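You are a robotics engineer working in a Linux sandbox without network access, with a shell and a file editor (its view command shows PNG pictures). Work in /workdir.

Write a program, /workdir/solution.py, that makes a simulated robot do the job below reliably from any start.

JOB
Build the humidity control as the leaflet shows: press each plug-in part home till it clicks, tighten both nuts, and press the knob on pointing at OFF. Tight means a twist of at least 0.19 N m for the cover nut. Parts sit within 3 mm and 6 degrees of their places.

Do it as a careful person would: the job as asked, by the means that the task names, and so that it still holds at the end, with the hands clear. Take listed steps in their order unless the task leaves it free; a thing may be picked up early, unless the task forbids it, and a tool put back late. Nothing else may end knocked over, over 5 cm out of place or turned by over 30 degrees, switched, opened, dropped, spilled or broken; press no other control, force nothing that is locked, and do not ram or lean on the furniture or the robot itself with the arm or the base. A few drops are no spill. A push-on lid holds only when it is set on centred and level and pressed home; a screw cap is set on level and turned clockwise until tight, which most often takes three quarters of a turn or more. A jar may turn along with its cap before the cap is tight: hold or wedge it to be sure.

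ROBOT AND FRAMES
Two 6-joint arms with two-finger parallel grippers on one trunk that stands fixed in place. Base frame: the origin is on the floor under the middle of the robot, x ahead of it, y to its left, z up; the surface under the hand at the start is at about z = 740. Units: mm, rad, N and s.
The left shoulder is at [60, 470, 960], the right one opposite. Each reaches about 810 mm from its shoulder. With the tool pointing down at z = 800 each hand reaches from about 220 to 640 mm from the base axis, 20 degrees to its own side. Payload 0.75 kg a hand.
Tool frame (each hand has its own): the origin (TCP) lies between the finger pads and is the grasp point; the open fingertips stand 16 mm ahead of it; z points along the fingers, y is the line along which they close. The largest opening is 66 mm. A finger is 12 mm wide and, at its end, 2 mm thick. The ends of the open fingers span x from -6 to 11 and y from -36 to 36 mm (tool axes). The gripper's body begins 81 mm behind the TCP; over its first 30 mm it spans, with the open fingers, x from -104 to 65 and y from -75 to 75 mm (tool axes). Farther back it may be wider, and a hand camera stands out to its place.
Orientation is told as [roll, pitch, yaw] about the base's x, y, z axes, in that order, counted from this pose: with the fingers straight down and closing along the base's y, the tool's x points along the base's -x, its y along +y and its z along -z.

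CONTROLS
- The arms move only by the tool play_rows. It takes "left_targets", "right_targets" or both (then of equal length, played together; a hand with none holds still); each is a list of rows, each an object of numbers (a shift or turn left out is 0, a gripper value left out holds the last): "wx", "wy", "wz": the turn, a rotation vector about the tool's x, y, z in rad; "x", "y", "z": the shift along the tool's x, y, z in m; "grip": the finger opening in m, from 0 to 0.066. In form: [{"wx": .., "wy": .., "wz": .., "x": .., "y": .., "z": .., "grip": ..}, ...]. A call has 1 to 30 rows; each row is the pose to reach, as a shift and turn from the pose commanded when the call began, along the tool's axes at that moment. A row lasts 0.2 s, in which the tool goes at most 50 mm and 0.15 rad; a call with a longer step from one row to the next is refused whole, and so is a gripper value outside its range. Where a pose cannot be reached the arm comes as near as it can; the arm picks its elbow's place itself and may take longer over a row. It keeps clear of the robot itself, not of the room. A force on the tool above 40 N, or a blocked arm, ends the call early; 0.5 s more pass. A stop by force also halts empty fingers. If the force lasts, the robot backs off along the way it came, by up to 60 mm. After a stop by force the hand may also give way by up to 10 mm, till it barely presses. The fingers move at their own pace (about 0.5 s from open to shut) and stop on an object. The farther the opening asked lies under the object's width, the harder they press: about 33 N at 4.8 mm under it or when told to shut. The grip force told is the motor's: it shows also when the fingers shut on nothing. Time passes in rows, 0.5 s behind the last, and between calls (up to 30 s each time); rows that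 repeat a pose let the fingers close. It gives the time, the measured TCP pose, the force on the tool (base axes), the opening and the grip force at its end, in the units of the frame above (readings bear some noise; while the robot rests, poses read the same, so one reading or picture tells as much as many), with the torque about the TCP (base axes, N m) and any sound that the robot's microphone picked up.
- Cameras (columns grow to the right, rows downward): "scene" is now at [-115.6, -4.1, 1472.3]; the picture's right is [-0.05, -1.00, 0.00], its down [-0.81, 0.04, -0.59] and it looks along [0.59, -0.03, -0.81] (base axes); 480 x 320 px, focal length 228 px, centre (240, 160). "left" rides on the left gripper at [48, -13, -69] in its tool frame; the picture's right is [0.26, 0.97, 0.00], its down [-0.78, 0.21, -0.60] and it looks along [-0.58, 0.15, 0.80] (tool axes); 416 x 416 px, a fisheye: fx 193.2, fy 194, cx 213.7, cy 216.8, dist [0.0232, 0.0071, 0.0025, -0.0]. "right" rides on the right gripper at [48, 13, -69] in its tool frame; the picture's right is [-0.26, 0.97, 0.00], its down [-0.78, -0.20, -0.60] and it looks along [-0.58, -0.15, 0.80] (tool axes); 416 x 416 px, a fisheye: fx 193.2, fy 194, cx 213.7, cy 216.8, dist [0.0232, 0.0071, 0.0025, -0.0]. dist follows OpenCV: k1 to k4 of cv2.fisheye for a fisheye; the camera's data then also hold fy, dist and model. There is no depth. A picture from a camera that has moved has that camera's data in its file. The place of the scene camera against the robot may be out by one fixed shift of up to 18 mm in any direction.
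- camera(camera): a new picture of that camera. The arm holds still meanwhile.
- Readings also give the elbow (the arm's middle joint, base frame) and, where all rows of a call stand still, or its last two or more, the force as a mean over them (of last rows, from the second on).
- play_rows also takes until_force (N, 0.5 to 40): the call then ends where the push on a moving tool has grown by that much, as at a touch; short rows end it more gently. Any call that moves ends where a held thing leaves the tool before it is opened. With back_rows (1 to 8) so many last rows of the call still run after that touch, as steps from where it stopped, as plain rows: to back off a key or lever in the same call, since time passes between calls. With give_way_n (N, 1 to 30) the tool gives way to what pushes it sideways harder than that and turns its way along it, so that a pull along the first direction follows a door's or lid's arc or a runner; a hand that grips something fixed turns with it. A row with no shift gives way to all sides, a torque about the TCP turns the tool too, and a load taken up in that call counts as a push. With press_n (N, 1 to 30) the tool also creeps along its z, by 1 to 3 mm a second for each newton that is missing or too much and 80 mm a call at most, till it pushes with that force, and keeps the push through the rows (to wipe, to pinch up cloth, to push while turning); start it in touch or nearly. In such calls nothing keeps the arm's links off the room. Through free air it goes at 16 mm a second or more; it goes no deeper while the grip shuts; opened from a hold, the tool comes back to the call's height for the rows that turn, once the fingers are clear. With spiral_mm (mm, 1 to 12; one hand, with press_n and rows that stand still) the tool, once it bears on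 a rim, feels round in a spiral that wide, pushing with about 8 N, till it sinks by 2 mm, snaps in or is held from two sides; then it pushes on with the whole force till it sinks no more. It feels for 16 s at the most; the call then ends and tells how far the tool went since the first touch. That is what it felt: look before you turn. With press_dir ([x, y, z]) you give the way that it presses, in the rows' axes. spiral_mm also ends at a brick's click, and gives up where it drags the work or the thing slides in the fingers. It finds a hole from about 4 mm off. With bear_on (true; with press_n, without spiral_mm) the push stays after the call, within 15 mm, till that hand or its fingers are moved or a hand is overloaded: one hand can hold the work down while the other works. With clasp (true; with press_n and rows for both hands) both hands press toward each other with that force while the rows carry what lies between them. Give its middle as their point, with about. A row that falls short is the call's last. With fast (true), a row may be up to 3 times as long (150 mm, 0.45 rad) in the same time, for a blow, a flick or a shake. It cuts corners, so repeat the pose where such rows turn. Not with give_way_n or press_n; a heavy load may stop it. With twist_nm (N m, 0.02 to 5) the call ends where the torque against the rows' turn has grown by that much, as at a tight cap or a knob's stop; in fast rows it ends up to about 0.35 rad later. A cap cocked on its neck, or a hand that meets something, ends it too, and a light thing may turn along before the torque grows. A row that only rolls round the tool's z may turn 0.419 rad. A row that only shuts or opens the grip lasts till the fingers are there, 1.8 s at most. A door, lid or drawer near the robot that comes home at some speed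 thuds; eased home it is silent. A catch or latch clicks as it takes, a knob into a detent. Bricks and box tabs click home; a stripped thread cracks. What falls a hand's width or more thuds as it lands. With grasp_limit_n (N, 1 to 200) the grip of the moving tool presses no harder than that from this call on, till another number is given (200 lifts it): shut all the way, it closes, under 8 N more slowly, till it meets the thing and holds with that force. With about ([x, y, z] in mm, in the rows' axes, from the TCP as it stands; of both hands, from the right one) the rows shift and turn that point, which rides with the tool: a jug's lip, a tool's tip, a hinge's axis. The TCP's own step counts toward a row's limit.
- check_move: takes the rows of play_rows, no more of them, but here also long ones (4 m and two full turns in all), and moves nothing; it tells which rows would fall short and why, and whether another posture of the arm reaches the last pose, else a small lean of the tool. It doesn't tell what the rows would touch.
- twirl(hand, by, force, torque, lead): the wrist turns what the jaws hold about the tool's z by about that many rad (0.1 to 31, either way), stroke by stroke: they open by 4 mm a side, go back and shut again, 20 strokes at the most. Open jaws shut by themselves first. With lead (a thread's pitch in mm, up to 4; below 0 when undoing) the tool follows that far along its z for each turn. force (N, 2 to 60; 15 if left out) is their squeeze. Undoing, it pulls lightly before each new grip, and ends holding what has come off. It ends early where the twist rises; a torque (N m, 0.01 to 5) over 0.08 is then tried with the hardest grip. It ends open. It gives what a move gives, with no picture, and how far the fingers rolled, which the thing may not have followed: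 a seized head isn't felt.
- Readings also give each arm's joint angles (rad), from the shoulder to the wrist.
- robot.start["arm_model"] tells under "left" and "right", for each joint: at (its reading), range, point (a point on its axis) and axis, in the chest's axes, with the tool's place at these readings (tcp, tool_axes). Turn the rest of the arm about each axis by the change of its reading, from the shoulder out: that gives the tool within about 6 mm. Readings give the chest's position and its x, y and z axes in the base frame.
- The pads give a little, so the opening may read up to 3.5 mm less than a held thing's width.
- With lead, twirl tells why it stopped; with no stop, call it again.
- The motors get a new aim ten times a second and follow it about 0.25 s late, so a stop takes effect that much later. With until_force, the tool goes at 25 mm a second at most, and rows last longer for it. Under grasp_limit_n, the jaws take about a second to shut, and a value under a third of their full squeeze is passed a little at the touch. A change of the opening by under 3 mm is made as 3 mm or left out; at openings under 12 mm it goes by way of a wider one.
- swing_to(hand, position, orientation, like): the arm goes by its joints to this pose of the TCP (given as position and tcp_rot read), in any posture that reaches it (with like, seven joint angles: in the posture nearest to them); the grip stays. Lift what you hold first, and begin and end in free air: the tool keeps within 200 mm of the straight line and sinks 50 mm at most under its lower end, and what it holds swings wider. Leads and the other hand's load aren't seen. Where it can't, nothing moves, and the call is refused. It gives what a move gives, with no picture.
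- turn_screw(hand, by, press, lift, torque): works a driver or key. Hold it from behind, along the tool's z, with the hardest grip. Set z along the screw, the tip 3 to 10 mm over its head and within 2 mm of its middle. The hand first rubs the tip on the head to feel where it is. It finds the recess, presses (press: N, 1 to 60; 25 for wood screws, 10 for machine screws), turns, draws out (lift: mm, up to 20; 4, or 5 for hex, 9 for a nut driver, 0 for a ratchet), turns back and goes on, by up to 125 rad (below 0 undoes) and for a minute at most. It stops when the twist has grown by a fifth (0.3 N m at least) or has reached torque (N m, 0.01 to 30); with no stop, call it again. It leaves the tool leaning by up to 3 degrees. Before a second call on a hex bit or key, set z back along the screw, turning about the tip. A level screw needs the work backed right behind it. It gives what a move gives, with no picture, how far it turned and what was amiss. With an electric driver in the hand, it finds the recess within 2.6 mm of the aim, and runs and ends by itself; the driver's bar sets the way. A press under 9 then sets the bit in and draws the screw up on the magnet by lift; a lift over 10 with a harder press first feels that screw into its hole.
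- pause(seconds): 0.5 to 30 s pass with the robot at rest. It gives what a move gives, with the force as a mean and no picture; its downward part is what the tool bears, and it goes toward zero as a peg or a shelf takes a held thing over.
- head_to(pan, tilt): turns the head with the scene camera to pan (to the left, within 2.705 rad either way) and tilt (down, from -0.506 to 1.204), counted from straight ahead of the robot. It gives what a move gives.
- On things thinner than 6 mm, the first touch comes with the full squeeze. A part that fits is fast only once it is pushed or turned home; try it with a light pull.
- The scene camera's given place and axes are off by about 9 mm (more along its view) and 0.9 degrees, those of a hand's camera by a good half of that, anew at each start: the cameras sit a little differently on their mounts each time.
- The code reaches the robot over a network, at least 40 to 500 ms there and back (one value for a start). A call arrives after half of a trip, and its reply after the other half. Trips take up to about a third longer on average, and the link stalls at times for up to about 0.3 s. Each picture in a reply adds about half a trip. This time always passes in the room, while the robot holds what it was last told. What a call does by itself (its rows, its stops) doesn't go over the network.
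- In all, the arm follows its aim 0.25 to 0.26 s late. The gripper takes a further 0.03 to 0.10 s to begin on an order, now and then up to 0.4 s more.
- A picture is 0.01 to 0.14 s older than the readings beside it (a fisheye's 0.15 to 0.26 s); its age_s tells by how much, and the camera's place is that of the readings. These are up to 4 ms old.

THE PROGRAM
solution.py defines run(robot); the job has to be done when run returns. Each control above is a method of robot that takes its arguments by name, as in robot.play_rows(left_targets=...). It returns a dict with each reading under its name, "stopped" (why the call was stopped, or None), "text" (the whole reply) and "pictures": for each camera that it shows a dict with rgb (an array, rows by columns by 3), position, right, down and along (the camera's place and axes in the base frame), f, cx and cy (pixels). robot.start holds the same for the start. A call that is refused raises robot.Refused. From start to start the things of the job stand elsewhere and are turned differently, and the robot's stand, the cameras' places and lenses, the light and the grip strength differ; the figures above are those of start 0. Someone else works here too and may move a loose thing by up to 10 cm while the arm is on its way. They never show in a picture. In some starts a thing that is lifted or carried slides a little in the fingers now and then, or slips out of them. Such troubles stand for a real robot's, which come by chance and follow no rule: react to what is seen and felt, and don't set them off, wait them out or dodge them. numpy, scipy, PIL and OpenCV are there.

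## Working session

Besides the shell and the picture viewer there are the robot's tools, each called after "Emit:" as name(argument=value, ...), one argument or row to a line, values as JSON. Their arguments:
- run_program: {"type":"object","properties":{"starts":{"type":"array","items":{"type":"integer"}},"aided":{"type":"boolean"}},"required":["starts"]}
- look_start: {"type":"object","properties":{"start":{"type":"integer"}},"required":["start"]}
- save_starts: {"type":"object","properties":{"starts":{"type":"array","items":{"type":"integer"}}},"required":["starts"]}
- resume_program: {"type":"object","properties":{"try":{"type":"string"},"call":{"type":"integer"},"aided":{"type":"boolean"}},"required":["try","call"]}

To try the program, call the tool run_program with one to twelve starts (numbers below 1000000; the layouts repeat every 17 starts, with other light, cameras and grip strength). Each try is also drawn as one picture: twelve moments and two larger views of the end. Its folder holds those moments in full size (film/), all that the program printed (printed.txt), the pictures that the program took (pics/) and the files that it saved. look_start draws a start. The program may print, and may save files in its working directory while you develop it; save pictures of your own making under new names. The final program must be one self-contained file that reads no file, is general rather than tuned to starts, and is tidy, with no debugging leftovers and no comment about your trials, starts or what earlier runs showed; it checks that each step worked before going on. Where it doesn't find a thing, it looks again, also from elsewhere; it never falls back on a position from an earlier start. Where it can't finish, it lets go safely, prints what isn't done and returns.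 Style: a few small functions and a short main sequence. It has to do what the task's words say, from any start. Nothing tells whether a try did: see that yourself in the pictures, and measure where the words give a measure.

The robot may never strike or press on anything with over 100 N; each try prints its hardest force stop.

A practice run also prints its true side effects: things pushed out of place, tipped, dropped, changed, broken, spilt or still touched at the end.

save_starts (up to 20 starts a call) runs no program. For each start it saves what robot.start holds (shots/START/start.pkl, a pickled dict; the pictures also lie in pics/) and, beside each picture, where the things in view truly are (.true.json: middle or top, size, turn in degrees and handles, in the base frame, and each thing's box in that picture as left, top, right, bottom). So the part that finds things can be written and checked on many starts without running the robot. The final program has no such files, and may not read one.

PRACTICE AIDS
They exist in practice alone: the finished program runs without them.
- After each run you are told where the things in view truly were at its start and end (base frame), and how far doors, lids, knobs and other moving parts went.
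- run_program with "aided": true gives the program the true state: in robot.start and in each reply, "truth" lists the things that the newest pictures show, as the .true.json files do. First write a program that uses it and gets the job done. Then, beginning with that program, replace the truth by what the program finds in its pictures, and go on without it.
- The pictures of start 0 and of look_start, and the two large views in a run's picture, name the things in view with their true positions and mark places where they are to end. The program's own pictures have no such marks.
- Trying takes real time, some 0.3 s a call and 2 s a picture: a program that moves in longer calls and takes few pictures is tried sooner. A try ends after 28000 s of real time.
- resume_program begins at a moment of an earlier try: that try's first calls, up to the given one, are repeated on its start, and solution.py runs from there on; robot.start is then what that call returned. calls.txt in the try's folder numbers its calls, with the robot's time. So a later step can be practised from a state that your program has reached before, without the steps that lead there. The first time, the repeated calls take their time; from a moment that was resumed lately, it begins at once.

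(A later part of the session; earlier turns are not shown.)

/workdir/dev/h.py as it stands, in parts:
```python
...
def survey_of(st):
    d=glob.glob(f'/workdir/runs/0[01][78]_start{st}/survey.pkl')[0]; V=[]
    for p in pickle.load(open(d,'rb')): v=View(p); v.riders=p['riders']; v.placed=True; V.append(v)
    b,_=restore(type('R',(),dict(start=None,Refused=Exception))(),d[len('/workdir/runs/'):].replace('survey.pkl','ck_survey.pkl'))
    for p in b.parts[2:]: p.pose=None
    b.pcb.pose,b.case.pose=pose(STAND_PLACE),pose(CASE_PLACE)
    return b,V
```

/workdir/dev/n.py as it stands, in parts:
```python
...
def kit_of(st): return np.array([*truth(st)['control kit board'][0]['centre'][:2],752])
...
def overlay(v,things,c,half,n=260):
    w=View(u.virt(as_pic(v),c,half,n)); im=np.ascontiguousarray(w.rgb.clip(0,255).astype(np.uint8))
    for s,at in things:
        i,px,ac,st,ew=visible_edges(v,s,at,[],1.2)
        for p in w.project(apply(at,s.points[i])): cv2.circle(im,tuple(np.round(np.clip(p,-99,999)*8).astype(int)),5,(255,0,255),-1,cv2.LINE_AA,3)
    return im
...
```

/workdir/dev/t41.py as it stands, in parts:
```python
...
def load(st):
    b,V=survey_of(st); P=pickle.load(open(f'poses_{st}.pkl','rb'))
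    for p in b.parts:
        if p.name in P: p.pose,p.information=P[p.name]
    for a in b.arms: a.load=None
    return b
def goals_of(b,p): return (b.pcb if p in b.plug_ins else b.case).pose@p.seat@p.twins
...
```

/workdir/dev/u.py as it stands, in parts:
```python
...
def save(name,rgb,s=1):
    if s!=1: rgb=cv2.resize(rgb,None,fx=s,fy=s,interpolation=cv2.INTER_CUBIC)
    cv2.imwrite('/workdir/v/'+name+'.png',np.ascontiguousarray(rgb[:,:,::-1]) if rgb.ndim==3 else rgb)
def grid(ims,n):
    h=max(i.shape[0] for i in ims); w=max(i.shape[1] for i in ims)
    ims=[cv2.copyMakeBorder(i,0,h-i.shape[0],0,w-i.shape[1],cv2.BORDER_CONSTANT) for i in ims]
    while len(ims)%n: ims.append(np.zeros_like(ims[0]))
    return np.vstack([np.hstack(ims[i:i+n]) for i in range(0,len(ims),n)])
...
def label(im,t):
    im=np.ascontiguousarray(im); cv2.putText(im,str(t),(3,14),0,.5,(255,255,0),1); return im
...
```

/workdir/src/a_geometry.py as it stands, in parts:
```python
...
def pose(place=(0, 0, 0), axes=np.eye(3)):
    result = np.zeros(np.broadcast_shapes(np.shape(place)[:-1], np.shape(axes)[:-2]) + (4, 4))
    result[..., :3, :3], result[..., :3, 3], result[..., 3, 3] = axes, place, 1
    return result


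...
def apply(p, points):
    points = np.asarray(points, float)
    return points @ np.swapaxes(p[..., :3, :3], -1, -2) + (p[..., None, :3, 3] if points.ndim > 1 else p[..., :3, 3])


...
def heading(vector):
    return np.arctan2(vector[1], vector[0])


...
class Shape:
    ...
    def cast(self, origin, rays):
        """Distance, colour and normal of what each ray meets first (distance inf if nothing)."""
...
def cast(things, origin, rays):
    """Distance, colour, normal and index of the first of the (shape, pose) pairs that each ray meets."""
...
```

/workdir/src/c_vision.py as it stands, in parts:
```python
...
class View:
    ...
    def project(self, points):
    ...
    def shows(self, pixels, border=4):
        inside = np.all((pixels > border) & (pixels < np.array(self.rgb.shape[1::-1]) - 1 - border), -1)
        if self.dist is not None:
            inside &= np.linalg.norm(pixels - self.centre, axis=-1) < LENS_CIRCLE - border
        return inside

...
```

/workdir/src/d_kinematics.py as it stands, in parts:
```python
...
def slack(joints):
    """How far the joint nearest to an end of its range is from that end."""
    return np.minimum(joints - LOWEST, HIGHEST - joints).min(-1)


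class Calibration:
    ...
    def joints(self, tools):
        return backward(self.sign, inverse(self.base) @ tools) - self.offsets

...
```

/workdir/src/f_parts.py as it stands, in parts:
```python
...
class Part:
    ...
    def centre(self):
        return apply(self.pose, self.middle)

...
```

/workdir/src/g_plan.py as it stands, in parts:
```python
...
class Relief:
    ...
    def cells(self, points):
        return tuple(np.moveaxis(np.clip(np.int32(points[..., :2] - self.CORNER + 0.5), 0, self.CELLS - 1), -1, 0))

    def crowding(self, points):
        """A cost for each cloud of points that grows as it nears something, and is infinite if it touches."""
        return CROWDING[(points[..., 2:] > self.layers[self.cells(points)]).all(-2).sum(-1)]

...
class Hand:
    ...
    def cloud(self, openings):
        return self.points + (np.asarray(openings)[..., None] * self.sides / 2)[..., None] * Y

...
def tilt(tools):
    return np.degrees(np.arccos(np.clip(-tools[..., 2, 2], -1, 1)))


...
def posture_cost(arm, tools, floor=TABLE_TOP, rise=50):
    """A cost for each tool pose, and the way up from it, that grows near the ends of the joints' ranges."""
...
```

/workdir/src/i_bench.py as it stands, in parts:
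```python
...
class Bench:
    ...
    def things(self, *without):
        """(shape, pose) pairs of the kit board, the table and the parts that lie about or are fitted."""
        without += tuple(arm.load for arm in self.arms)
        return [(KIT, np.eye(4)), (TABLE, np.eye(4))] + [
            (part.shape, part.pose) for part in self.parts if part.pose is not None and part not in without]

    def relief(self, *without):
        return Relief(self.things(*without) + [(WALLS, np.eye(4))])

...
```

```bash
cd /workdir/dev; for f in n.py h.py x7.py x11.py x17.py t41.py t46.py mg.py from.txt; do echo "#### $f"; cat $f; done; cat ../solution.py; ls .. ; ls -a .. | head -20
```

```text
#### n.py
"final-style code plus dev helpers"
import glob,pickle,json,time
for f in sorted(glob.glob('/workdir/src/[a-y]_*.py')): exec(compile(open(f).read(),f,'exec'))
from u import load_pic,save,grid,label,bright
import u
np.set_printoptions(precision=2,suppress=True,linewidth=170)
def truth(st):
    T={}
    for c in['scene','left','right']:
        for t in json.load(open(f'/workdir/shots/{st%17}/pics/000_{c}.true.json'))['things']:
            if not any(t['centre']==o['centre'] for o in T.get(t['name'],[])): T.setdefault(t['name'],[]).append(t)
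    return T
def kit_of(st): return np.array([*truth(st)['control kit board'][0]['centre'][:2],752])
def as_pic(v):
    return dict(rgb=v.rgb.astype(np.uint8),position=v.camera[:3,3],right=v.camera[:3,0],down=v.camera[:3,1],along=v.camera[:3,2],f=v.focal[0],fy=v.focal[1],cx=v.centre[0],cy=v.centre[1],dist=v.dist,model='fisheye' if v.dist is not None else None)
def draw(view,things,s=2,others=[],sp=3):
    im=np.ascontiguousarray(cv2.resize(view.rgb,None,fx=s,fy=s,interpolation=cv2.INTER_CUBIC).clip(0,255).astype(np.uint8))
    for sh,at in things:
        i,px,ac,st,ew=visible_edges(view,sh,at,[t for t in things+others if t[1] is not at],sp)
        for p in px: cv2.circle(im,tuple(np.round(((p+.5)*s-.5)*8).astype(int)),6,(255,0,255),-1,cv2.LINE_AA,3)
    return im
def overlay(v,things,c,half,n=260):
    w=View(u.virt(as_pic(v),c,half,n)); im=np.ascontiguousarray(w.rgb.clip(0,255).astype(np.uint8))
    for s,at in things:
        i,px,ac,st,ew=visible_edges(v,s,at,[],1.2)
        for p in w.project(apply(at,s.points[i])): cv2.circle(im,tuple(np.round(np.clip(p,-99,999)*8).astype(int)),5,(255,0,255),-1,cv2.LINE_AA,3)
    return im
STARTS=list(range(17))+[17,20,34,1000]
#### h.py
"experiment harness"
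import sys; sys.path.insert(0,'/workdir/dev')
from n import *
import n as N, os
def tofile(): sys.stdout=open('log.txt','w',buffering=1)
class Tap:
    def __init__(s,robot,n0=0): s._r=robot; s.n=n0; s.start=robot.start; s.Refused=robot.Refused; s.log=[]; s.verbose=False
    def __getattr__(s,name):
        if name.startswith('_'): raise AttributeError(name)
        f=getattr(s._r,name)
        def g(*a,**k):
            try: r=f(*a,**k)
            except s.Refused as e: print('REFUSED',name,e); raise
            s.n+=1
            extra={a:b for a,b in r.items() if not a.startswith(('left_','right_','chest','head','stop','left joints','right joints')) and a not in('text','time','pictures','truth','taken')}
            if extra or r['stopped']: print(f'   #{s.n}',(r['stopped'] or '').replace('; the commanded pose is now the measured one','').replace('stopped in ',''),str(extra).replace('tool went since the first touch','went'),r.get('left_mean force') if 'left_targets' in k else r.get('right_mean force'))
            if 'truth' in r: s.truth=r['truth']
            return r
        return g
    def __getstate__(s): return {}
def checkpoint(b,name,**more):
    pickle.dump((b,b.robot.n,more),open(f'ck_{name}.pkl','wb')); print('CK',name,'call',b.robot.n)
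def restore(robot,path):
    b,n,more=pickle.load(open('/workdir/runs/'+path,'rb')); t=Tap(robot,n); b.robot=t
    for a in b.arms: a.robot=t; a.heard=""; a.hand=Hand(a.seat[:3,3]); a.force=np.zeros(3)
    pcb,pl,cover,nuts,knob=all_parts(); new={p.name:p for p in [pcb,*pl,cover,*nuts,knob]}
    for p in b.parts:
        if p.name in new: p.__dict__={**new[p.name].__dict__,**{k:v for k,v in p.__dict__.items() if k in('pose','information','fitted')}}
    b.case.shape=case_shape()
    return b,more
def show(b,arm,tag='',goal=None):
    r=arm.reply; s=f"{tag} #{b.robot.n} t{r['time']:.0f} tcp{arm.tool[:3,3].round(1)} e{((arm.joints-arm.aim)*1e3).round().astype(int)} F{np.array(r[arm.name+'_contact_force']).round()} M{np.array(r[arm.name+'_wrist_torque']).round(2)} op{arm.opening}"
    if goal is not None: s+=f" err{(difference(arm.tool,goal)*[1,1,1,57.3,57.3,57.3]).round(1)}"
    print(s)
def tw(a,b): return (difference(a,b)*[1,1,1,57.3,57.3,57.3]).round(2)
def snap(b,view,name,things=None):
    im=draw(view,things if things is not None else [(p.shape,p.pose) for p in b.parts if p.pose is not None],2,sp=4)
    cv2.imwrite(f'my_{name}.png',im[:,:,::-1])
def truth_poses(b,st,views):
    "rough poses from the saved truth, sharpened by fits"
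    T=truth(st); names={'red fuse':'red fuse','purple fuse':'purple fuse','sensor':'humidity sensor','knob':'control knob','cover':'control cover'}
    for p in [b.cover]+b.plug_ins+b.nuts+[b.knob]:
        n=names.get(p.name) or ('plug-in relay' if 'relay' in p.name else 'cover nut' if 'nut' in p.name else p.name.replace('plug','terminal plug'))
        if not T.get(n): continue
        t=T[n].pop(0); c=np.array(t['centre'])-kit_of(st); best=[]
        vs=[v for v in views if v.shows(v.project(c[None]),20)[0] and v.cast([],v.project(c[None]))[3][0]<0]
        vs=sorted(vs,key=lambda v:np.linalg.norm(v.camera[:3,3]-c))[:4]
        for r in [X*np.radians(t['tilt']),Y*np.radians(t['tilt'])][:1+(t['tilt']>0)]:
            for a in range(0,360,90 if p.name!='knob' else 20):
                R=turn(Z*np.radians(t['yaw']+a))@turn(r); f=Fit(vs,[(p.shape,pose(c-R@p.middle,R))],b.things(p),spread(1,4),4,c); best.append((f.score,a,f.pose))
        s,a,p.pose=max(best,key=lambda b:b[0]); print(p.name,round(s,2),len(vs),(p.centre-c).round(1),end='; ')
    print()

def trace(b):
    old=N.Arm.step
    def step(self,tool,*a,**k):
        q0=self.joints; way=self.way_to(tool); old(self,tool,*a,**k)
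        print('    step way',(way*1e3).round().astype(int),'miss',((self.joints-q0-way)*1e3).round(1),'err',tw(self.tool,tool).round(1),'lead',((self.aim-self.joints)*1e3).round().astype(int))
    N.Arm.step=step

def zoom(b,view,name,part,half=35):
    th=[(part.shape,part.pose)]+[(p.shape,p.pose) for p in (b.pcb,) if p is not part]
    cv2.imwrite(f'my_{name}.png',overlay(view,th,part.centre,half if part.small else 130,400)[:,:,::-1])
def watch(b):
    "prints and snaps round the main actions"
    B=N.Bench; A=N.Arm
    ch,cf,pr,st,gr=B.check_hold,B.confirm,A.seek,A.settle,A.grip
    def check_hold(s,arm):
        h0=arm.hold; v=ch(s,arm); print(f' #{s.robot.n} hold',np.array(v.hold_score),v.placed,tw(arm.hold,h0).round(1),'drift',tw(arm.tool,arm.model.tool(arm.joints)).round(1)); zoom(s,v,f'{s.robot.n:04}h',arm.load); return v
    def confirm(s,part,view,*a,**k):
        p0=part.pose
        try: return cf(s,part,view,*a,**k)
        finally:
            if part.pose is not None: print(f' #{s.robot.n} confirm',part.name,round(getattr(view,'score',0),2),view.placed,tw(part.pose,p0).round(1)); zoom(s,view,f'{s.robot.n:04}c',part)
    def press(s,*a,**k):
        t0=s.tool; r=pr(s,*a,**k); print(f' #{s.robot.n} seek',a,k,'went',tw(s.tool,t0).round(1),'load at',(s.tool@s.hold)[:3,3].round(1) if s.load else ''); return r
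    def settle(s,tool,*a,**k):
        n=s.robot.n; r=st(s,tool,*a,**k); print(f' #{s.robot.n} settled in',s.robot.n-n,tw(s.tool,tool).round(1)); return r
    def grip(s,*a,**k):
        t0=s.tool; r=gr(s,*a,**k); print(f' #{s.robot.n} grip',np.round(a,1),s.opening,'moved',tw(s.tool,t0).round(1)[:3]); return r
    pu=A.push
    def push(s,f):
        t0=s.tool
        try: pu(s,f)
        finally: print(f' #{s.robot.n} push',f,s.force.round(),'went',tw(s.tool,t0).round(1),'at',(s.tool@s.hold)[:3,3].round(1),'j4',(s.aim-s.joints)[3:5].round(3))
    A.push=push
    pl,rc=N.plan,B.recognise
    def plan(arms,p,*a,**k):
        r=arm,g,o,to,ok=pl(arms,p,*a,**k); print(f'#{b.robot.n} PLAN',p.name,arm.name,'held' if arm.load else p.centre.round(),'tilts',tilt(p.pose@g).round(),tilt(to@g).round(),'pinch',apply(g,(3.7,0,13.5)).round(),g[:3,1].round(1),'cam up',(to@g)[2,0].round(1),'o',round(o),ok or to[:3,3].round()); return r
    def recognise(s,parts,views):
        rc(s,parts,views); print(f'#{s.robot.n} FOUND',len(views),'views',[(p.name,None if p.pose is None else p.centre.round().tolist()) for p in parts] if len(parts)<3 else [p.name for p in parts if p.pose is None])
    N.plan,B.recognise=plan,recognise
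    B.check_hold,B.confirm,A.seek,A.settle,A.grip=check_hold,confirm,press,settle,grip

def survey_of(st):
    d=glob.glob(f'/workdir/runs/0[01][78]_start{st}/survey.pkl')[0]; V=[]
    for p in pickle.load(open(d,'rb')): v=View(p); v.riders=p['riders']; v.placed=True; V.append(v)
    b,_=restore(type('R',(),dict(start=None,Refused=Exception))(),d[len('/workdir/runs/'):].replace('survey.pkl','ck_survey.pkl'))
    for p in b.parts[2:]: p.pose=None
    b.pcb.pose,b.case.pose=pose(STAND_PLACE),pose(CASE_PLACE)
    return b,V
#### x7.py
from h import *
def run(robot):
    tofile(); b=Bench(Tap(robot)); watch(b); b.find_all(); checkpoint(b,'found')
    for p in [b.pcb]+b.plug_ins:
        ok=install(b,p,b.case if p is b.pcb else b.pcb,lower_board if p is b.pcb else press_home); checkpoint(b,p.name.split()[0])
        if not ok: print('GAVE UP',p.name); return
#### x11.py
from h import *
import os
def run(robot):
    tofile(); b,_=restore(robot,open('/workdir/dev/from.txt').read().strip()); watch(b)
    for p in b.plug_ins:
        if p.fitted: continue
        ok=install(b,p,b.pcb,press_home); checkpoint(b,p.name.split()[0])
        if not ok: print('GAVE UP',p.name); return
#### x17.py
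from h import *
def run(robot):
    tofile(); b,_=restore(robot,'026_start13/ck_cover.pkl'); watch(b)
    st=N.stroke
    def stroke(arm,path,**k):
        e=tw(arm.tool,arm.model.tool(path[0])); t=arm.tool; r=st(arm,path,**k); show(b,arm,f'stroke from {e[:3]} {len(path)} {r} turned {tw(arm.tool,t)[5]:.0f}'); return r
    N.stroke=stroke
    for p in b.nuts:
        install(b,p,b.case,set_on); checkpoint(b,p.name.split()[0]+'on'); tighten(b,p); checkpoint(b,p.name.split()[0])
    install(b,b.knob,b.case,press_home); checkpoint(b,'knob')
    V=b.views_of(np.array([45,0,80.]),3); p=b.knob; p0=p.pose; print(b.refit(p,V,spread(3,5)),tw(p.pose,p0))
    for i,v in enumerate(V): zoom(b,v,f'k{i}',p)
    for a in b.arms: b.park(a)
#### t41.py
from h import *
def load(st):
    b,V=survey_of(st); P=pickle.load(open(f'poses_{st}.pkl','rb'))
    for p in b.parts:
        if p.name in P: p.pose,p.information=P[p.name]
    for a in b.arms: a.load=None
    return b
def goals_of(b,p): return (b.pcb if p in b.plug_ins else b.case).pose@p.seat@p.twins
def job(st):
    cv2.setNumThreads(1); b=load(st); out=f'{st}: '; t=time.time()
    for p in b.parts[1:]:
        G=goals_of(b,p); s=''; worst=0
        for k in range(5):
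            try: r=b.relief(p); arm,g,o,to,ok=plan(b.arms,p,r,G)
            except Setback: s+=' NONE'; worst=99; break
            c=[posture_cost(arm,(x@g)[None])[0] for x in(p.pose,to)]+[r.crowding(apply(x@g,arm.hand.cloud(o-d))) for x,d in((p.pose,0),(to,4*ok))]
            worst=max(worst,max(c[:2])/2,max(c[2:])/2.5); s+=f' {arm.name[0]}{tilt(p.pose@g):.0f}>{tilt(to@g):.0f}({",".join("%.0f"%x for x in c)})'; p.pose=to
            if ok: break
        p.pose=G[0]
        if worst>1.01 or k>1: out+=p.name+s+'; '
        elif k: out+=p.name[:3]+'+ '
    return out+f'{time.time()-t:.0f}s'
if __name__=='__main__':
    from multiprocessing import Pool
    for o in Pool(2).imap(job,[int(a) for a in sys.argv[1:]] or range(17)): print(o)
#### t46.py
from t41 import *
def fresh(b):
    for a in b.arms: a.hand=Hand(a.seat[:3,3]); a.drift=np.eye(4)
    pcb,pl,cover,nuts,knob=all_parts(); new={p.name:p for p in [pcb,*pl,cover,*nuts,knob]}
    for p in b.parts:
        if p.name in new: p.__dict__={**new[p.name].__dict__,**{k:v for k,v in p.__dict__.items() if k in('pose','information','fitted')}}
def job(st):
    cv2.setNumThreads(1); b=load(st); out=f'{st}: '; t=time.time()
    for p in [b.pcb,*b.plug_ins,b.cover]:
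        G=goals_of(b,p); s=''
        for k in range(5*(not p.small)):
            try:
                r=b.relief(p); arm,g,o,to,ok=plan(b.arms,p,r,G)
                c=[posture_cost(arm,(x@g)[None])[0] for x in(p.pose,to)]
                s+=f' {arm.name[0]}{tilt(p.pose@g):.0f}>{tilt(to@g):.0f}({",".join("%.1f"%x for x in c)}) turn {distance(p.pose,to)[1]:.0f}'+('' if ok else f' at {to[:2,3].round()}')
                arm.load,arm.hold=p,inverse(g); arm.joints=arm.joints_for(shifted(p.pose@g,32*Z))
                R=b.level_crossing(arm,shifted(to,(p.rise if ok else 25)*Z)@g); L=arm.model.tool(np.array(R))@arm.hold
                s+=f' slack {slack(np.array(R)).min():.2f} z {L[:,2,3].max():.0f} dq {np.abs(np.diff(R,axis=0)).max():.2f}'
            except Setback as e: s+=f' NONE {e}'; break
            finally:
                for a in b.arms: a.load=None
            p.pose=to
            if ok: break
        p.pose=G[0]
        if s: out+=p.name[:5]+s+'; '
    return out+f'{time.time()-t:.0f}s'
if __name__=='__main__':
    from multiprocessing import Pool
    for o in Pool(2).imap(job,[int(a) for a in sys.argv[1:]] or range(17)): print(o)
#### mg.py
import sys,cv2,glob; from u import *
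d,cols,size=sys.argv[1],int(sys.argv[2]),int(sys.argv[3]); ims=[]
for n in sys.argv[4:]:
    for f in sorted(glob.glob(f'/workdir/runs/{d}/my_{n}.png')): im=cv2.imread(f)[:,:,::-1]; ims.append(label(cv2.resize(im,(size,size*im.shape[0]//im.shape[1]),interpolation=cv2.INTER_AREA),f.split('my_')[1][:-4]))
save('a',grid(ims,cols))
#### from.txt
019_start13/ck_purple.pkl
import sys; sys.path.insert(0,'/workdir/dev')
from x17 import run
dev
pics
runs
shots
solution.py
src
start0
truth_all.txt
v
.
..
dev
pics
runs
shots
solution.py
src
start0
truth_all.txt
v
```

```bash
cd /workdir; mkdir -p bak; cp -r src bak/src_w5; grep -n "stroke\|torque\|Setback\|CK" runs/032_start13/log.txt | cut -c1-210 | tail -48
```

```text
16:CK lefton call 609
19:stroke from [ 0.47 -0.67  0.73] 16 False turned 91 #619 t1030 tcp[42.1 84.8 87.4] e[ 1 16 22 -4 -7 11] F[-9.  7. -6.] M[0.01 0.   0.06] op22.1
23:stroke from [-0.27 -0.13  1.96] 16 False turned 91 #624 t1041 tcp[42.9 86.4 81.6] e[ 1 11 12  1  0  8] F[-11.   6.  -2.] M[-0.28 -0.18  0.05] op22.3
27:stroke from [-0.54 -0.35  3.  ] 16 False turned 91 #628 t1050 tcp[43.5 86.5 82.1] e[ 0 10 16  0 -6  7] F[-9.  6. -0.] M[-0.22 -0.24  0.03] op22.3
31:stroke from [-0.28 -0.1   1.8 ] 16 False turned 91 #632 t1060 tcp[43.6 86.4 81.1] e[ 1  8 20  0 -9  7] F[-9.  6. -0.] M[-0.28  0.05  0.05] op22.3
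35:stroke from [-0.39 -0.07  1.42] 16 False turned 91 #636 t1069 tcp[43.3 86.2 81.1] e[ 1 11 12  1 -2  7] F[-7.  5. -1.] M[-0.18 -0.05  0.07] op22.3
39:stroke from [-0.36 -0.01  1.88] 16 False turned 91 #640 t1079 tcp[43.6 86.4 80.6] e[ 0 11 15  1 -6  5] F[-9.  6. -2.] M[-0.25 -0.18  0.03] op22.3
43:stroke from [-0.96 -0.56  1.66] 16 False turned 91 #644 t1089 tcp[43.8 86.3 80.9] e[ 0 11 12  1 -3 11] F[-10.   7.  -1.] M[-0.36 -0.09  0.09] op22.3
47:stroke from [-0.61 -0.52  1.28] 16 False turned 92 #648 t1098 tcp[44.  86.4 80.6] e[ 0  8 18  1 -9 19] F[-11.   8.  -1.] M[-0.37 -0.05  0.14] op22.3
51:   #652 row 4 (left hand): the torque grew by the amount asked {} None
52:stroke from [-0.14 -0.21  1.6 ] 16 True turned -46 #652 t1106 tcp[46.7 87.9 81.6] e[0 0 0 0 0 0] F[-8.  6. -4.] M[-0.16 -0.15 -0.23] op22.3
56:   #658 row 3 (left hand): the torque grew by the amount asked {} None
57:stroke from [-1.28  0.23  0.82] 8 True turned -3 #658 t1112 tcp[45.4 89.2 80.4] e[0 0 0 0 0 0] F[ 2. -2.  1.] M[-0.05  0.14 -0.24] op22.3
59:CK left call 662
73:CK righton call 694
76:stroke from [-0.75  0.64  0.51] 8 False turned -126 #704 t1178 tcp[ 42.  -83.3  88.7] e[ -5  14  29  19 -11 -12] F[-6. -9. -7.] M[ 0.11 -0.14  0.09] op22.4
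80:stroke from [-2.88 -0.27 -0.61] 8 False turned -126 #711 t1186 tcp[ 40.  -84.4  82.9] e[  1  14  32  19 -19  -4] F[-5. -7. -7.] M[0.32 0.01 0.09] op22.3
84:stroke from [-0.33  0.6   2.52] 8 False turned -126 #715 t1193 tcp[ 44.7 -86.4  83.2] e[ -8  -2  33  12 -18  -3] F[-7. -9.  1.] M[ 0.29 -0.07  0.03] op22.3
88:stroke from [-1.06 -0.76  0.92] 8 False turned -126 #719 t1199 tcp[ 44.9 -86.4  82.4] e[-7  5 18 13 -9 -3] F[-5. -7.  0.] M[ 0.34 -0.15  0.03] op22.3
92:stroke from [ 0.76 -0.46  0.59] 8 False turned -126 #723 t1205 tcp[ 44.7 -85.4  81.6] e[ -7   0  30  15 -18   1] F[-6. -8.  0.] M[ 0.31 -0.16  0.03] op22.3
96:stroke from [-0.65  0.35  1.16] 8 False turned -126 #727 t1212 tcp[ 43.9 -85.8  81.7] e[ -8  -2  34  13 -20   0] F[-4. -7. -0.] M[ 0.36 -0.11  0.02] op22.3
100:stroke from [-0.74  0.55  1.02] 8 False turned -126 #731 t1218 tcp[ 44.9 -85.9  81.7] e[ -9   4  22  13 -13  -4] F[-4. -7.  0.] M[ 0.35 -0.13  0.01] op22.3
104:stroke from [-0.53 -0.52  1.05] 8 False turned -126 #735 t1224 tcp[ 44.4 -85.6  82.3] e[ -7   4  19  11 -11   0] F[-5. -8.  0.] M[ 0.36 -0.14  0.03] op22.3
108:stroke from [-0.98  0.26  1.  ] 8 False turned -126 #739 t1230 tcp[ 45.  -86.1  81.8] e[-10   2  26  14 -16  -3] F[-6. -7. -0.] M[ 0.34 -0.1   0.07] op22.3
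112:stroke from [-0.26  0.62  0.67] 8 False turned -126 #743 t1236 tcp[ 45.1 -86.   81.4] e[ -8   4  24  11 -14  -3] F[-6. -7.  0.] M[ 0.34 -0.15  0.03] op22.3
116:stroke from [-0.34 -0.1   1.41] 8 False turned -126 #747 t1243 tcp[ 44.3 -85.7  82.2] e[-8  8 13 13 -5 -6] F[-6. -8.  0.] M[ 0.36 -0.17  0.  ] op22.3
120:stroke from [-1.24  1.32  1.02] 8 False turned -127 #751 t1249 tcp[ 45.2 -86.5  82. ] e[-10   5  19  12 -10  -2] F[-5. -7. -0.] M[ 0.34 -0.18  0.01] op22.3
124:stroke from [-0.16 -0.84  1.12] 8 False turned -126 #755 t1255 tcp[ 43.6 -85.6  81.8] e[ -6   4  22  11 -11   1] F[-6. -6. -0.] M[ 0.31 -0.12  0.03] op22.3
128:stroke from [-1.02 -0.17  0.55] 8 False turned -126 #759 t1262 tcp[ 44.1 -85.6  81.5] e[-7  8 15 13 -7 -6] F[-6. -8.  0.] M[ 0.33 -0.13  0.01] op22.3
132:stroke from [-0.09 -0.05  1.16] 8 False turned -126 #763 t1268 tcp[ 44.4 -85.6  81.9] e[ -7   5  22  10 -11  -5] F[-5. -8. -0.] M[ 0.32 -0.02  0.03] op22.3
136:stroke from [-0.78  0.49  1.  ] 8 False turned -126 #767 t1275 tcp[ 44.5 -85.9  81.4] e[-9  8 16 13 -6 -8] F[-5. -9.  0.] M[ 0.27 -0.14  0.06] op22.3
140:   #771 row 7 (right hand): the torque grew by the amount asked {} None
141:stroke from [-0.59  0.15  1.51] 8 True turned -107 #771 t1281 tcp[ 45.3 -85.6  82. ] e[0 0 0 0 0 0] F[4. 6. 4.] M[-0.19  0.05 -0.48] op22.4
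145:stroke from [-5.76 -2.26 -2.87] 8 False turned -23 #778 t1292 tcp[ 43.6 -92.   78. ] e[-10  29 -50  -4  39 -61] F[14. 10.  1.] M[-0.01  0.08  0.31] op22.1
149:   #783 row 3 (right hand): the torque grew by the amount asked {} None
150:stroke from [0.5  0.69 0.86] 8 True turned -25 #783 t1297 tcp[ 44.4 -87.5  79.8] e[0 0 0 0 0 0] F[-7. -4. -4.] M[-0.06 -0.31 -0.12] op22.5
154:stroke from [-0.3   0.74  2.62] 8 False turned -22 #789 t1305 tcp[ 45.1 -85.2  81.8] e[ -2   8 -23  16   5 -36] F[8. 7. 3.] M[-0.1   0.17  0.37] op22.3
158:   #793 row 3 (right hand): the torque grew by the amount asked {} None
159:stroke from [-0.92  0.38  1.87] 8 True turned -27 #793 t1310 tcp[ 44.  -83.5  83.1] e[0 0 0 0 0 0] F[-4. -3. -4.] M[ 0.02 -0.11 -0.01] op22.5
163:stroke from [ 0.3  -1.11  0.91] 8 False turned -22 #797 t1316 tcp[ 45.5 -86.   80. ] e[ -5  11 -23  20  18 -40] F[5. 4. 6.] M[-0.12  0.17  0.29] op22.3
167:   #801 row 3 (right hand): the torque grew by the amount asked {} None
168:stroke from [ 0.06 -0.94  0.28] 8 True turned -28 #801 t1321 tcp[ 44.2 -85.6  80.4] e[0 0 0 0 0 0] F[-7. -6. -2.] M[ 0.02 -0.18 -0.03] op22.7
172:stroke from [-0.35  1.37  1.56] 8 False turned -22 #805 t1326 tcp[ 45.8 -83.1  81.7] e[ -3  12 -26  14   8 -34] F[8. 6. 4.] M[-0.08  0.22  0.3 ] op22.1
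176:   #809 row 3 (right hand): the torque grew by the amount asked {} None
177:stroke from [-1.15  1.12  1.37] 8 True turned -29 #809 t1331 tcp[ 44.4 -82.5  82.5] e[0 0 0 0 0 0] F[-4. -3. -4.] M[ 0.1  -0.18 -0.07] op22.4
181:stroke from [-0.77 -1.01  1.42] 8 False turned -22 #813 t1337 tcp[ 44.5 -85.6  80.6] e[ -2   4 -11  13   5 -31] F[7. 6. 4.] M[-0.04  0.21  0.23] op22.3
185:   #817 row 3 (right hand): the torque grew by the amount asked {} None
186:stroke from [-0.38 -0.6   0.52] 8 True turned -30 #817 t1342 tcp[ 44.6 -84.5  80.9] e[0 0 0 0 0 0] F[-5. -5. -3.] M[ 0.09 -0.18 -0.03] op22.8
```

```bash
cd /workdir; ls runs/032_start13 | head -30; tail -5 runs/032_start13/calls.txt | cut -c1-300; head -c 1500 truth_all.txt; ls dev/*.png pics v 2>/dev/null | head -20
```

```text
calls.txt
ck_left.pkl
ck_lefton.pkl
ck_righton.pkl
film
film.png
log.txt
my_0576c.png
my_0585h.png
my_0591h.png
my_0593h.png
my_0666c.png
my_0675h.png
my_0680h.png
my_0682h.png
pics
printed.txt
solution.py
815 1339.0 s play_rows
816 1340.2 s play_rows
817 1341.5 s play_rows
818 1342.7 s play_rows
819 1343.6 s play_rows
--- 0
   circuit board [540.0, 295.0, 796.0] [190.0, 120.0, 72.0] -90.0 0 [760.0, 832.0]
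   control cover [599.0, -290.0, 781.0] [208.0, 138.0, 63.0] 6.0 5 [740.0, 822.0]
   plug-in relay [330.0, 274.0, 763.0] [22.0, 28.0, 35.0] 74.0 90 [752.0, 774.0]
   plug-in relay [403.0, 250.0, 763.0] [22.0, 28.0, 35.0] 20.0 90 [752.0, 774.0]
   purple fuse [375.0, 185.0, 764.0] [22.0, 9.0, 24.0] -90.0 0 [752.0, 776.0]
   red fuse [416.0, 403.0, 756.0] [22.0, 9.0, 24.0] 2.0 90 [752.0, 761.0]
   humidity sensor [392.0, -7.0, 759.0] [26.0, 14.0, 32.0] -146.0 90 [752.0, 766.0]
   green terminal plug [320.0, -180.0, 758.0] [28.0, 13.0, 26.0] -120.0 90 [752.0, 765.0]
   orange terminal plug [340.0, -30.0, 758.0] [28.0, 13.0, 26.0] 19.0 90 [752.0, 765.0]
   blue terminal plug [409.0, -249.0, 758.0] [28.0, 13.0, 26.0] -117.0 90 [752.0, 765.0]
   grey terminal plug [404.0, -98.0, 758.0] [28.0, 13.0, 26.0] 60.0 90 [752.0, 765.0]
   cover nut [424.0, -318.0, 758.0] [25.0, 25.0, 13.0] 8.0 0 [752.0, 765.0]
   cover nut [276.0, -300.0, 746.0] [25.0, 25.0, 13.0] 165.0 180 [740.0, 753.0]
   control knob [358.0, 70.0, 762.0] [32.0, 32.0, 20.0] -96.0 0 [752.0, 772.0]
   control kit board [470.0, 40.0, 750.0] [760.0, 320.0, 20.0] -90.0 0 [740.0, 760.0]
   control case [515.0, 40.0, 787.0] [200.0, 130.0, 71.0] -90.0 0 [752.0, 823.0]
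--- 1
   circuit board [540.0, 245.0, 796.0] [190.0, 120.0, 72.0] -90.0 0 [760.0, 832.0]
   control cover [560.0, -345.0, 782.0] [208.0, 138.0, 63.0] 4.0 5 [740.0, 824.0]
   plpics:

v:
a.png
b.png
c.png
```

```bash
cd /workdir/dev; export OMP_NUM_THREADS=1 OPENBLAS_NUM_THREADS=1; timeout 550 python -u t41.py 2>&1 | cut -c1-420
```

```text
0: sec+ 9s
1: sen+ fir+ sec+ 11s
2: red+ fir+ sec+ orange plug r40>51(1,1,0,inf); 11s
3: red+ sen+ first relay NONE; second relay l50>40(1,0,1,0) r30>30(0,inf,0,1); gre+ ora+ 12s
4: red fuse l30>61(1,inf,0,6); purple fuse r30>60(3,2,1,1); fir+ sec+ 9s
5: red+ purple fuse l40>50(1,1,2,6); sen+ first relay l40>50(0,1,0,0) r50>50(1,3,0,0); sec+ gre+ kno+ 13s
6: red+ sec+ orange plug r50>40(1,2,0,1); cov+ 14s
7: pur+ sensor l30>60(0,3,0,0); fir+ second relay NONE; gre+ orange plug l26>74(0,3,0,inf); cov+ lef+ 12s
8: red fuse NONE; sen+ fir+ second relay r60>30(2,0,0,1); 12s
9: pur+ sec+ gre+ grey plug l40>51(0,1,2,inf); 11s
10: red fuse l40>51(0,1,2,inf); sen+ first relay l40>50(0,2,0,0); sec+ kno+ 11s
11: red+ pur+ sen+ first relay l50>40(1,0,0,0) r60>60(2,3,0,0); sec+ gre+ blu+ 12s
12: second relay l50>40(1,1,0,6); 8s
13: sec+ 10s
14: sen+ second relay l30>30(0,0,0,0) l40>50(0,1,0,0) r30>30(0,1,0,0); 10s
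15: circuit board l60>60(2,3,0,0); red fuse NONE; pur+ sen+ fir+ second relay l10>10(0,0,0,0) r40>50(1,1,0,0) r20>20(0,0,0,0); gre+ blu+ 15s
16: fir+ second relay r60>31(2,0,0,inf); 8s
```

```bash
cd /workdir/dev; export OMP_NUM_THREADS=1 OPENBLAS_NUM_THREADS=1; cat > t48.py <<'E'
from t41 import *
ims=[]
for st,name in [(3,'first relay'),(7,'second relay'),(8,'red fuse'),(15,'red fuse')]:
    b=load(st); p=next(p for p in b.parts if p.name==name)
    print(st,name,p.centre.round(1),'up in part',p.pose[2,:3].round(2),'kit',kit_of(st)); print(p.pose[:3,:3].round(2))
    _,V=survey_of(st)
    vs=[v for v in V if v.shows(v.project(p.centre[None]),20)[0] and v.cast(b.things(p),v.project(p.centre[None]))[0][0]>np.linalg.norm(v.camera[:3,3]-p.centre)]
    vs=sorted(vs,key=lambda v:np.linalg.norm(v.camera[:3,3]-p.centre))[:2]
    for v in vs: ims.append(label(overlay(v,[(p.shape,p.pose)],p.centre,80,330),f'{st} {name}'))
    for stage in ('start','pcb fitted'):
        if stage!='start': b.pcb.pose=goals_of(b,b.pcb)[0]
        r=b.relief(p); T=p.pose@p.grasps
        for a in b.arms:
            c=posture_cost(a,T,TABLE_TOP,45); i=np.flatnonzero(np.isfinite(c))
            cr=[r.crowding(apply(T[i],a.hand.cloud(p.widths[i]+g))) for g in (9,5,2)] if len(i) else []
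            print('  ',stage,a.name,'posture ok',len(i),'clear',[int(np.isfinite(x).sum()) for x in cr])
save('a',grid(ims,4))
E
python t48.py
```

```text
3 first relay [ 84.  128.8  10.6] up in part [ 0.  1. -0.] kit [520. -10. 752.]
[[ 0.91 -0.   -0.41]
 [-0.41  0.   -0.91]
 [ 0.    1.   -0.  ]]
   start left posture ok 7 clear [6, 6, 6]
   start right posture ok 0 clear []
   pcb fitted left posture ok 7 clear [6, 6, 6]
   pcb fitted right posture ok 0 clear []
7 second relay [-149.2  408.     5.1] up in part [ 0. -0. -1.] kit [520.  40. 752.]
[[ 0.99 -0.17  0.  ]
 [-0.17 -0.99  0.  ]
 [ 0.   -0.   -1.  ]]
   start left posture ok 86 clear [85, 85, 85]
   start right posture ok 0 clear []
   pcb fitted left posture ok 86 clear [85, 85, 85]
   pcb fitted right posture ok 0 clear []
8 red fuse [171.7 260.7  -4.1] up in part [-0.82 -0.57  0.01] kit [470. -60. 752.]
[[-0.51  0.75  0.43]
 [-0.25  0.35 -0.9 ]
 [-0.82 -0.57  0.01]]
   start left posture ok 6 clear [0, 0, 0]
   start right posture ok 0 clear []
   pcb fitted left posture ok 6 clear [0, 0, 0]
   pcb fitted right posture ok 0 clear []
15 red fuse [136.8  53.1   4.2] up in part [-1. -0.  0.] kit [ 520. -110.  752.]
[[-0.    0.99  0.15]
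 [-0.    0.15 -0.99]
 [-1.   -0.    0.  ]]
   start left posture ok 0 clear []
   start right posture ok 0 clear []
   pcb fitted left posture ok 0 clear []
   pcb fitted right posture ok 0 clear []
```

View /workdir/v/a.png

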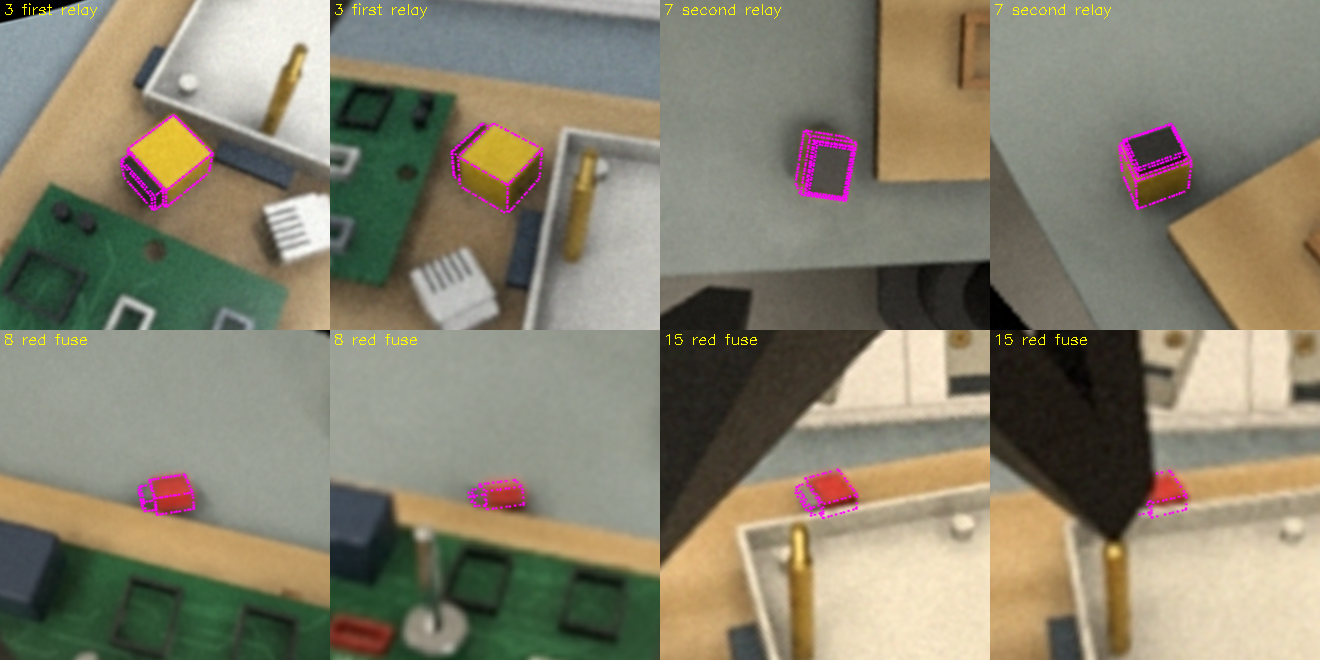

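```bash
cd /workdir/dev; export OMP_NUM_THREADS=1 OPENBLAS_NUM_THREADS=1; cat > t49.py <<'E'
from t41 import *
rng=np.random.default_rng(0)
for st,name in [(8,'red fuse'),(15,'red fuse')]:
    b=load(st); p=next(p for p in b.parts if p.name==name)
    for stage in ('start','pcb fitted'):
        if stage!='start': b.pcb.pose=goals_of(b,b.pcb)[0]
        r=b.relief(p)
        R=Rotation.random(400000,random_state=1).as_matrix(); R=R[R[:,2,2]<-0.4]
        loc=R[:,:,1]@p.pose[:3,:3]; k=np.abs(loc).argmax(1); ang=np.degrees(np.arccos(np.abs(loc).max(1)))
        R,k,ang,loc=R[ang<38],k[ang<38],ang[ang<38],loc[ang<38]
        off=rng.uniform(-1,1,(len(R),3))*np.maximum(p.size/2-2.5,0); off[np.arange(len(R)),k]=0
        pt=apply(p.pose,p.middle+off)
        T=pose(pt-R@(PAD_MIDDLE,0,FINGERTIP-BITE),R)
        W=np.abs(loc)@p.size
        for a in b.arms:
            c=posture_cost(a,T,TABLE_TOP,30); i=np.flatnonzero(np.isfinite(c))
            cr=np.concatenate([r.crowding(apply(T[j],a.hand.cloud(W[j]+7))) for j in np.array_split(i,1+len(i)//50)]) if len(i) else np.zeros(0)
            print(st,stage,a.name,len(T),'posture',len(i),'clear',np.isfinite(cr).sum(),(cr<3).sum(),(cr<=1).sum())
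            tot=c[i]+cr+(ang[i]/15)**2
            for j in np.argsort(tot)[:4]:
                if np.isfinite(tot[j]): m=i[j]; print('    ',f'post {c[m]:.1f} crowd {cr[j]} axis {k[m]} ang {ang[m]:.0f} tilt {tilt(T[m]):.0f} bearing {np.degrees(heading(T[m,:3,2])):.0f} closing z {T[m,2,1]:.2f} cam up {T[m,2,0]:.1f} off {off[m].round(1)} slack {slack(a.model.joints(T[m])):.2f}')
E
python t49.py
```

```text
8 start left 76508 posture 1935 clear 47 20 3
     post 0.4 crowd 2.5 axis 2 ang 20 tilt 18 bearing -22 closing z -0.15 cam up -0.3 off [-1.5  0.8  0. ] slack 0.13
     post 0.3 crowd 1.0 axis 2 ang 30 tilt 17 bearing -29 closing z 0.13 cam up 0.3 off [-0.9 -0.8  0. ] slack 0.15
     post 0.7 crowd 2.5 axis 2 ang 22 tilt 15 bearing -35 closing z -0.17 cam up -0.2 off [-1.7  1.5  0. ] slack 0.07
     post 0.9 crowd 2.5 axis 2 ang 22 tilt 16 bearing 15 closing z -0.05 cam up 0.3 off [-1.8 -6.4  0. ] slack 0.05
8 start right 76508 posture 0 clear 0 0 0
8 pcb fitted left 76508 posture 1993 clear 69 29 9
     post 0.8 crowd 0.4 axis 2 ang 24 tilt 15 bearing -4 closing z 0.03 cam up 0.3 off [-0.9  4.4  0. ] slack 0.06
     post 1.3 crowd 1.0 axis 2 ang 19 tilt 18 bearing 18 closing z -0.07 cam up 0.3 off [-1.5  1.7  0. ] slack 0.04
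     post 0.5 crowd 1.0 axis 2 ang 24 tilt 20 bearing 9 closing z -0.05 cam up 0.3 off [-1.8  1.5  0. ] slack 0.11
     post 1.0 crowd 0.4 axis 2 ang 27 tilt 12 bearing -27 closing z 0.09 cam up 0.2 off [-1.4  0.   0. ] slack 0.05
8 pcb fitted right 76508 posture 0 clear 0 0 0
15 start left 71491 posture 0 clear 0 0 0
15 start right 71491 posture 510 clear 0 0 0
15 pcb fitted left 71491 posture 0 clear 0 0 0
15 pcb fitted right 71491 posture 495 clear 0 0 0
```

```bash
cd /workdir/dev; export OMP_NUM_THREADS=1 OPENBLAS_NUM_THREADS=1; cat > t50.py <<'E'
from t41 import *
rng=np.random.default_rng(0)
b=load(15); p=next(p for p in b.parts if p.name=='red fuse'); a=b.arms[1]
r=b.relief(p)
R=Rotation.random(3000000,random_state=1).as_matrix(); R=R[(R[:,2,2]<-0.4)&(R[:,0,2]>0.2)&(R[:,1,2]>0)]
for mode in ('grasp','tip'):
    loc=R[:,:,1]@p.pose[:3,:3]; k=np.abs(loc).argmax(1); ang=np.degrees(np.arccos(np.abs(loc).max(1)))
    s=ang<(45 if mode=='grasp' else 90); Rr,k,ang,loc=R[s][:100000],k[s][:100000],ang[s][:100000],loc[s][:100000]
    off=rng.uniform(-1,1,(len(Rr),3))*np.maximum(p.size/2-2,0); off[np.arange(len(Rr)),k]=0
    pt=apply(p.pose,p.middle+off)
    if mode=='tip': pt=p.centre+Z*7+0*pt
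    T=pose(pt-Rr@(PAD_MIDDLE,0,FINGERTIP-BITE),Rr); W=np.abs(loc)@p.size*(mode=='grasp')
    q=a.model.joints(T); i=np.flatnonzero(slack(q)>-0.05)
    pen=[];wh=[]
    for j in np.array_split(i,1+len(i)//50):
        P=apply(T[j],a.hand.cloud(W[j]+6*(mode=='grasp'))); d=r.heights[r.cells(P)]-P[...,2]; pen+=list(d.max(1)); wh+=list(a.hand.points[d.argmax(1)])
    pen=np.array(pen); print(mode,len(i))
    for j in np.argsort(pen)[:6]:
        m=i[j]; print('    ',f'pen {pen[j]:.1f} at {wh[j].round()} axis {k[m]} ang {ang[m]:.0f} tilt {tilt(T[m]):.0f} bearing {np.degrees(heading(T[m,:3,2])):.0f} closing z {T[m,2,1]:.2f} cam up {T[m,2,0]:.1f} off {off[m].round(1)} slack {slack(q[m]):.2f} q {q[m].round(2)}')
print(a.model.base[:3,3],a.model.offsets)
E
python t50.py; grep -n "UPPER_ARM\|ELBOW_SET\|LOWEST =" ../src/*.py | head; python - <<'E'
import pickle
s=pickle.load(open('/workdir/shots/15/start.pkl','rb'))
for j in s['arm_model']['right'].get('joints',s['arm_model']['right']): print(j)
E
```

```text
grasp 41818
     pen 0.2 at [ 9. -1. 15.] axis 2 ang 23 tilt 43 bearing 37 closing z 0.10 cam up -0.7 off [-2.1  4.8  0. ] slack -0.05 q [0.57 1.27 0.54 0.14 0.64 0.05]
     pen 0.5 at [ 9. -1. 15.] axis 2 ang 16 tilt 43 bearing 32 closing z 0.14 cam up -0.7 off [-2.3  4.7  0. ] slack -0.04 q [ 0.59  1.26  0.56 -0.01  0.62  0.32]
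     pen 0.6 at [13. 12. -8.] axis 2 ang 11 tilt 44 bearing 23 closing z 0.06 cam up -0.7 off [-1.7  3.3  0. ] slack -0.03 q [ 0.63  1.25  0.6  -0.27  0.6   0.57]
     pen 0.8 at [-1.  1. 15.] axis 2 ang 22 tilt 41 bearing 39 closing z -0.14 cam up 0.6 off [-2.3  6.   0. ] slack -0.04 q [ 0.56  1.26  0.56  0.18  0.65 -3.08]
     pen 0.8 at [ 9. -1. 15.] axis 2 ang 11 tilt 44 bearing 25 closing z 0.15 cam up -0.7 off [-2.1 -1.6  0. ] slack 0.00 q [ 0.63  1.22  0.65 -0.23  0.58  0.64]
     pen 0.9 at [ 9. -1. 15.] axis 2 ang 11 tilt 49 bearing 23 closing z 0.09 cam up -0.8 off [-1.4  7.7  0. ] slack 0.00 q [ 0.63  1.22  0.7  -0.41  0.46  0.73]
tip 45130
     pen -8.8 at [ 9.  1. 15.] axis 1 ang 43 tilt 40 bearing 40 closing z -0.63 cam up -0.1 off [ 0.9  0.  -2.3] slack -0.04 q [ 0.57  1.26  0.52  0.16  0.72 -1.57]
     pen -8.7 at [ 9.  1. 15.] axis 1 ang 44 tilt 40 bearing 42 closing z -0.64 cam up -0.1 off [ 1.2  0.  -5.3] slack -0.03 q [ 0.56  1.25  0.54  0.21  0.7  -1.63]
     pen -8.7 at [ 9.  1. 15.] axis 1 ang 41 tilt 39 bearing 37 closing z -0.62 cam up -0.1 off [1.6 0.  4.7] slack -0.05 q [ 0.58  1.27  0.5   0.11  0.73 -1.47]
     pen -8.6 at [-11.  10. -12.] axis 1 ang 46 tilt 41 bearing 45 closing z -0.64 cam up -0.1 off [0.9 0.  8.8] slack -0.04 q [ 0.55  1.26  0.53  0.29  0.71 -1.75]
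     pen -8.6 at [ 9.  1. 15.] axis 1 ang 42 tilt 39 bearing 40 closing z -0.62 cam up -0.1 off [ 1.3  0.  -9.8] slack -0.05 q [ 0.57  1.27  0.5   0.17  0.73 -1.55]
     pen -8.6 at [ 12.  16. -20.] axis 1 ang 40 tilt 39 bearing 33 closing z -0.63 cam up -0.1 off [1.5 0.  2. ] slack -0.04 q [ 0.6   1.27  0.51  0.01  0.72 -1.31]
[-529.24  106.52 -758.25] [ 0.    0.01 -0.01 -0.04 -0.04 -0.04]
../src/d_kinematics.py:5:UPPER_ARM, FOREARM, HAND, ELBOW_SET = 305.8, 300.0, 199.7, 0.1963
../src/d_kinematics.py:6:LOWEST = np.array([-3.054, -1.815, 0.36, -3.054, 0.2, -3.054])
../src/d_kinematics.py:20:    upper, lower = swung @ about(Y, shoulder + ELBOW_SET), swung @ about(Y, shoulder + elbow)
../src/d_kinematics.py:22:    reach = UPPER_ARM * upper[..., 2] + FOREARM * lower[..., 2] + HAND * axes[..., 2]
../src/d_kinematics.py:32:    lift = np.arccos(np.clip((UPPER_ARM ** 2 + span ** 2 - FOREARM ** 2) / (2 * UPPER_ARM * span), -1, 1))
../src/d_kinematics.py:33:    bend = np.arccos(np.clip((span ** 2 - UPPER_ARM ** 2 - FOREARM ** 2) / (2 * UPPER_ARM * FOREARM), -1, 1))
../src/d_kinematics.py:39:    return np.stack([sign * waist, upper - ELBOW_SET, bend + ELBOW_SET, sign * np.arctan2(side[..., 2], below[..., 2]),
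at
range
point
axis
slides
tcp
tool_axes
```

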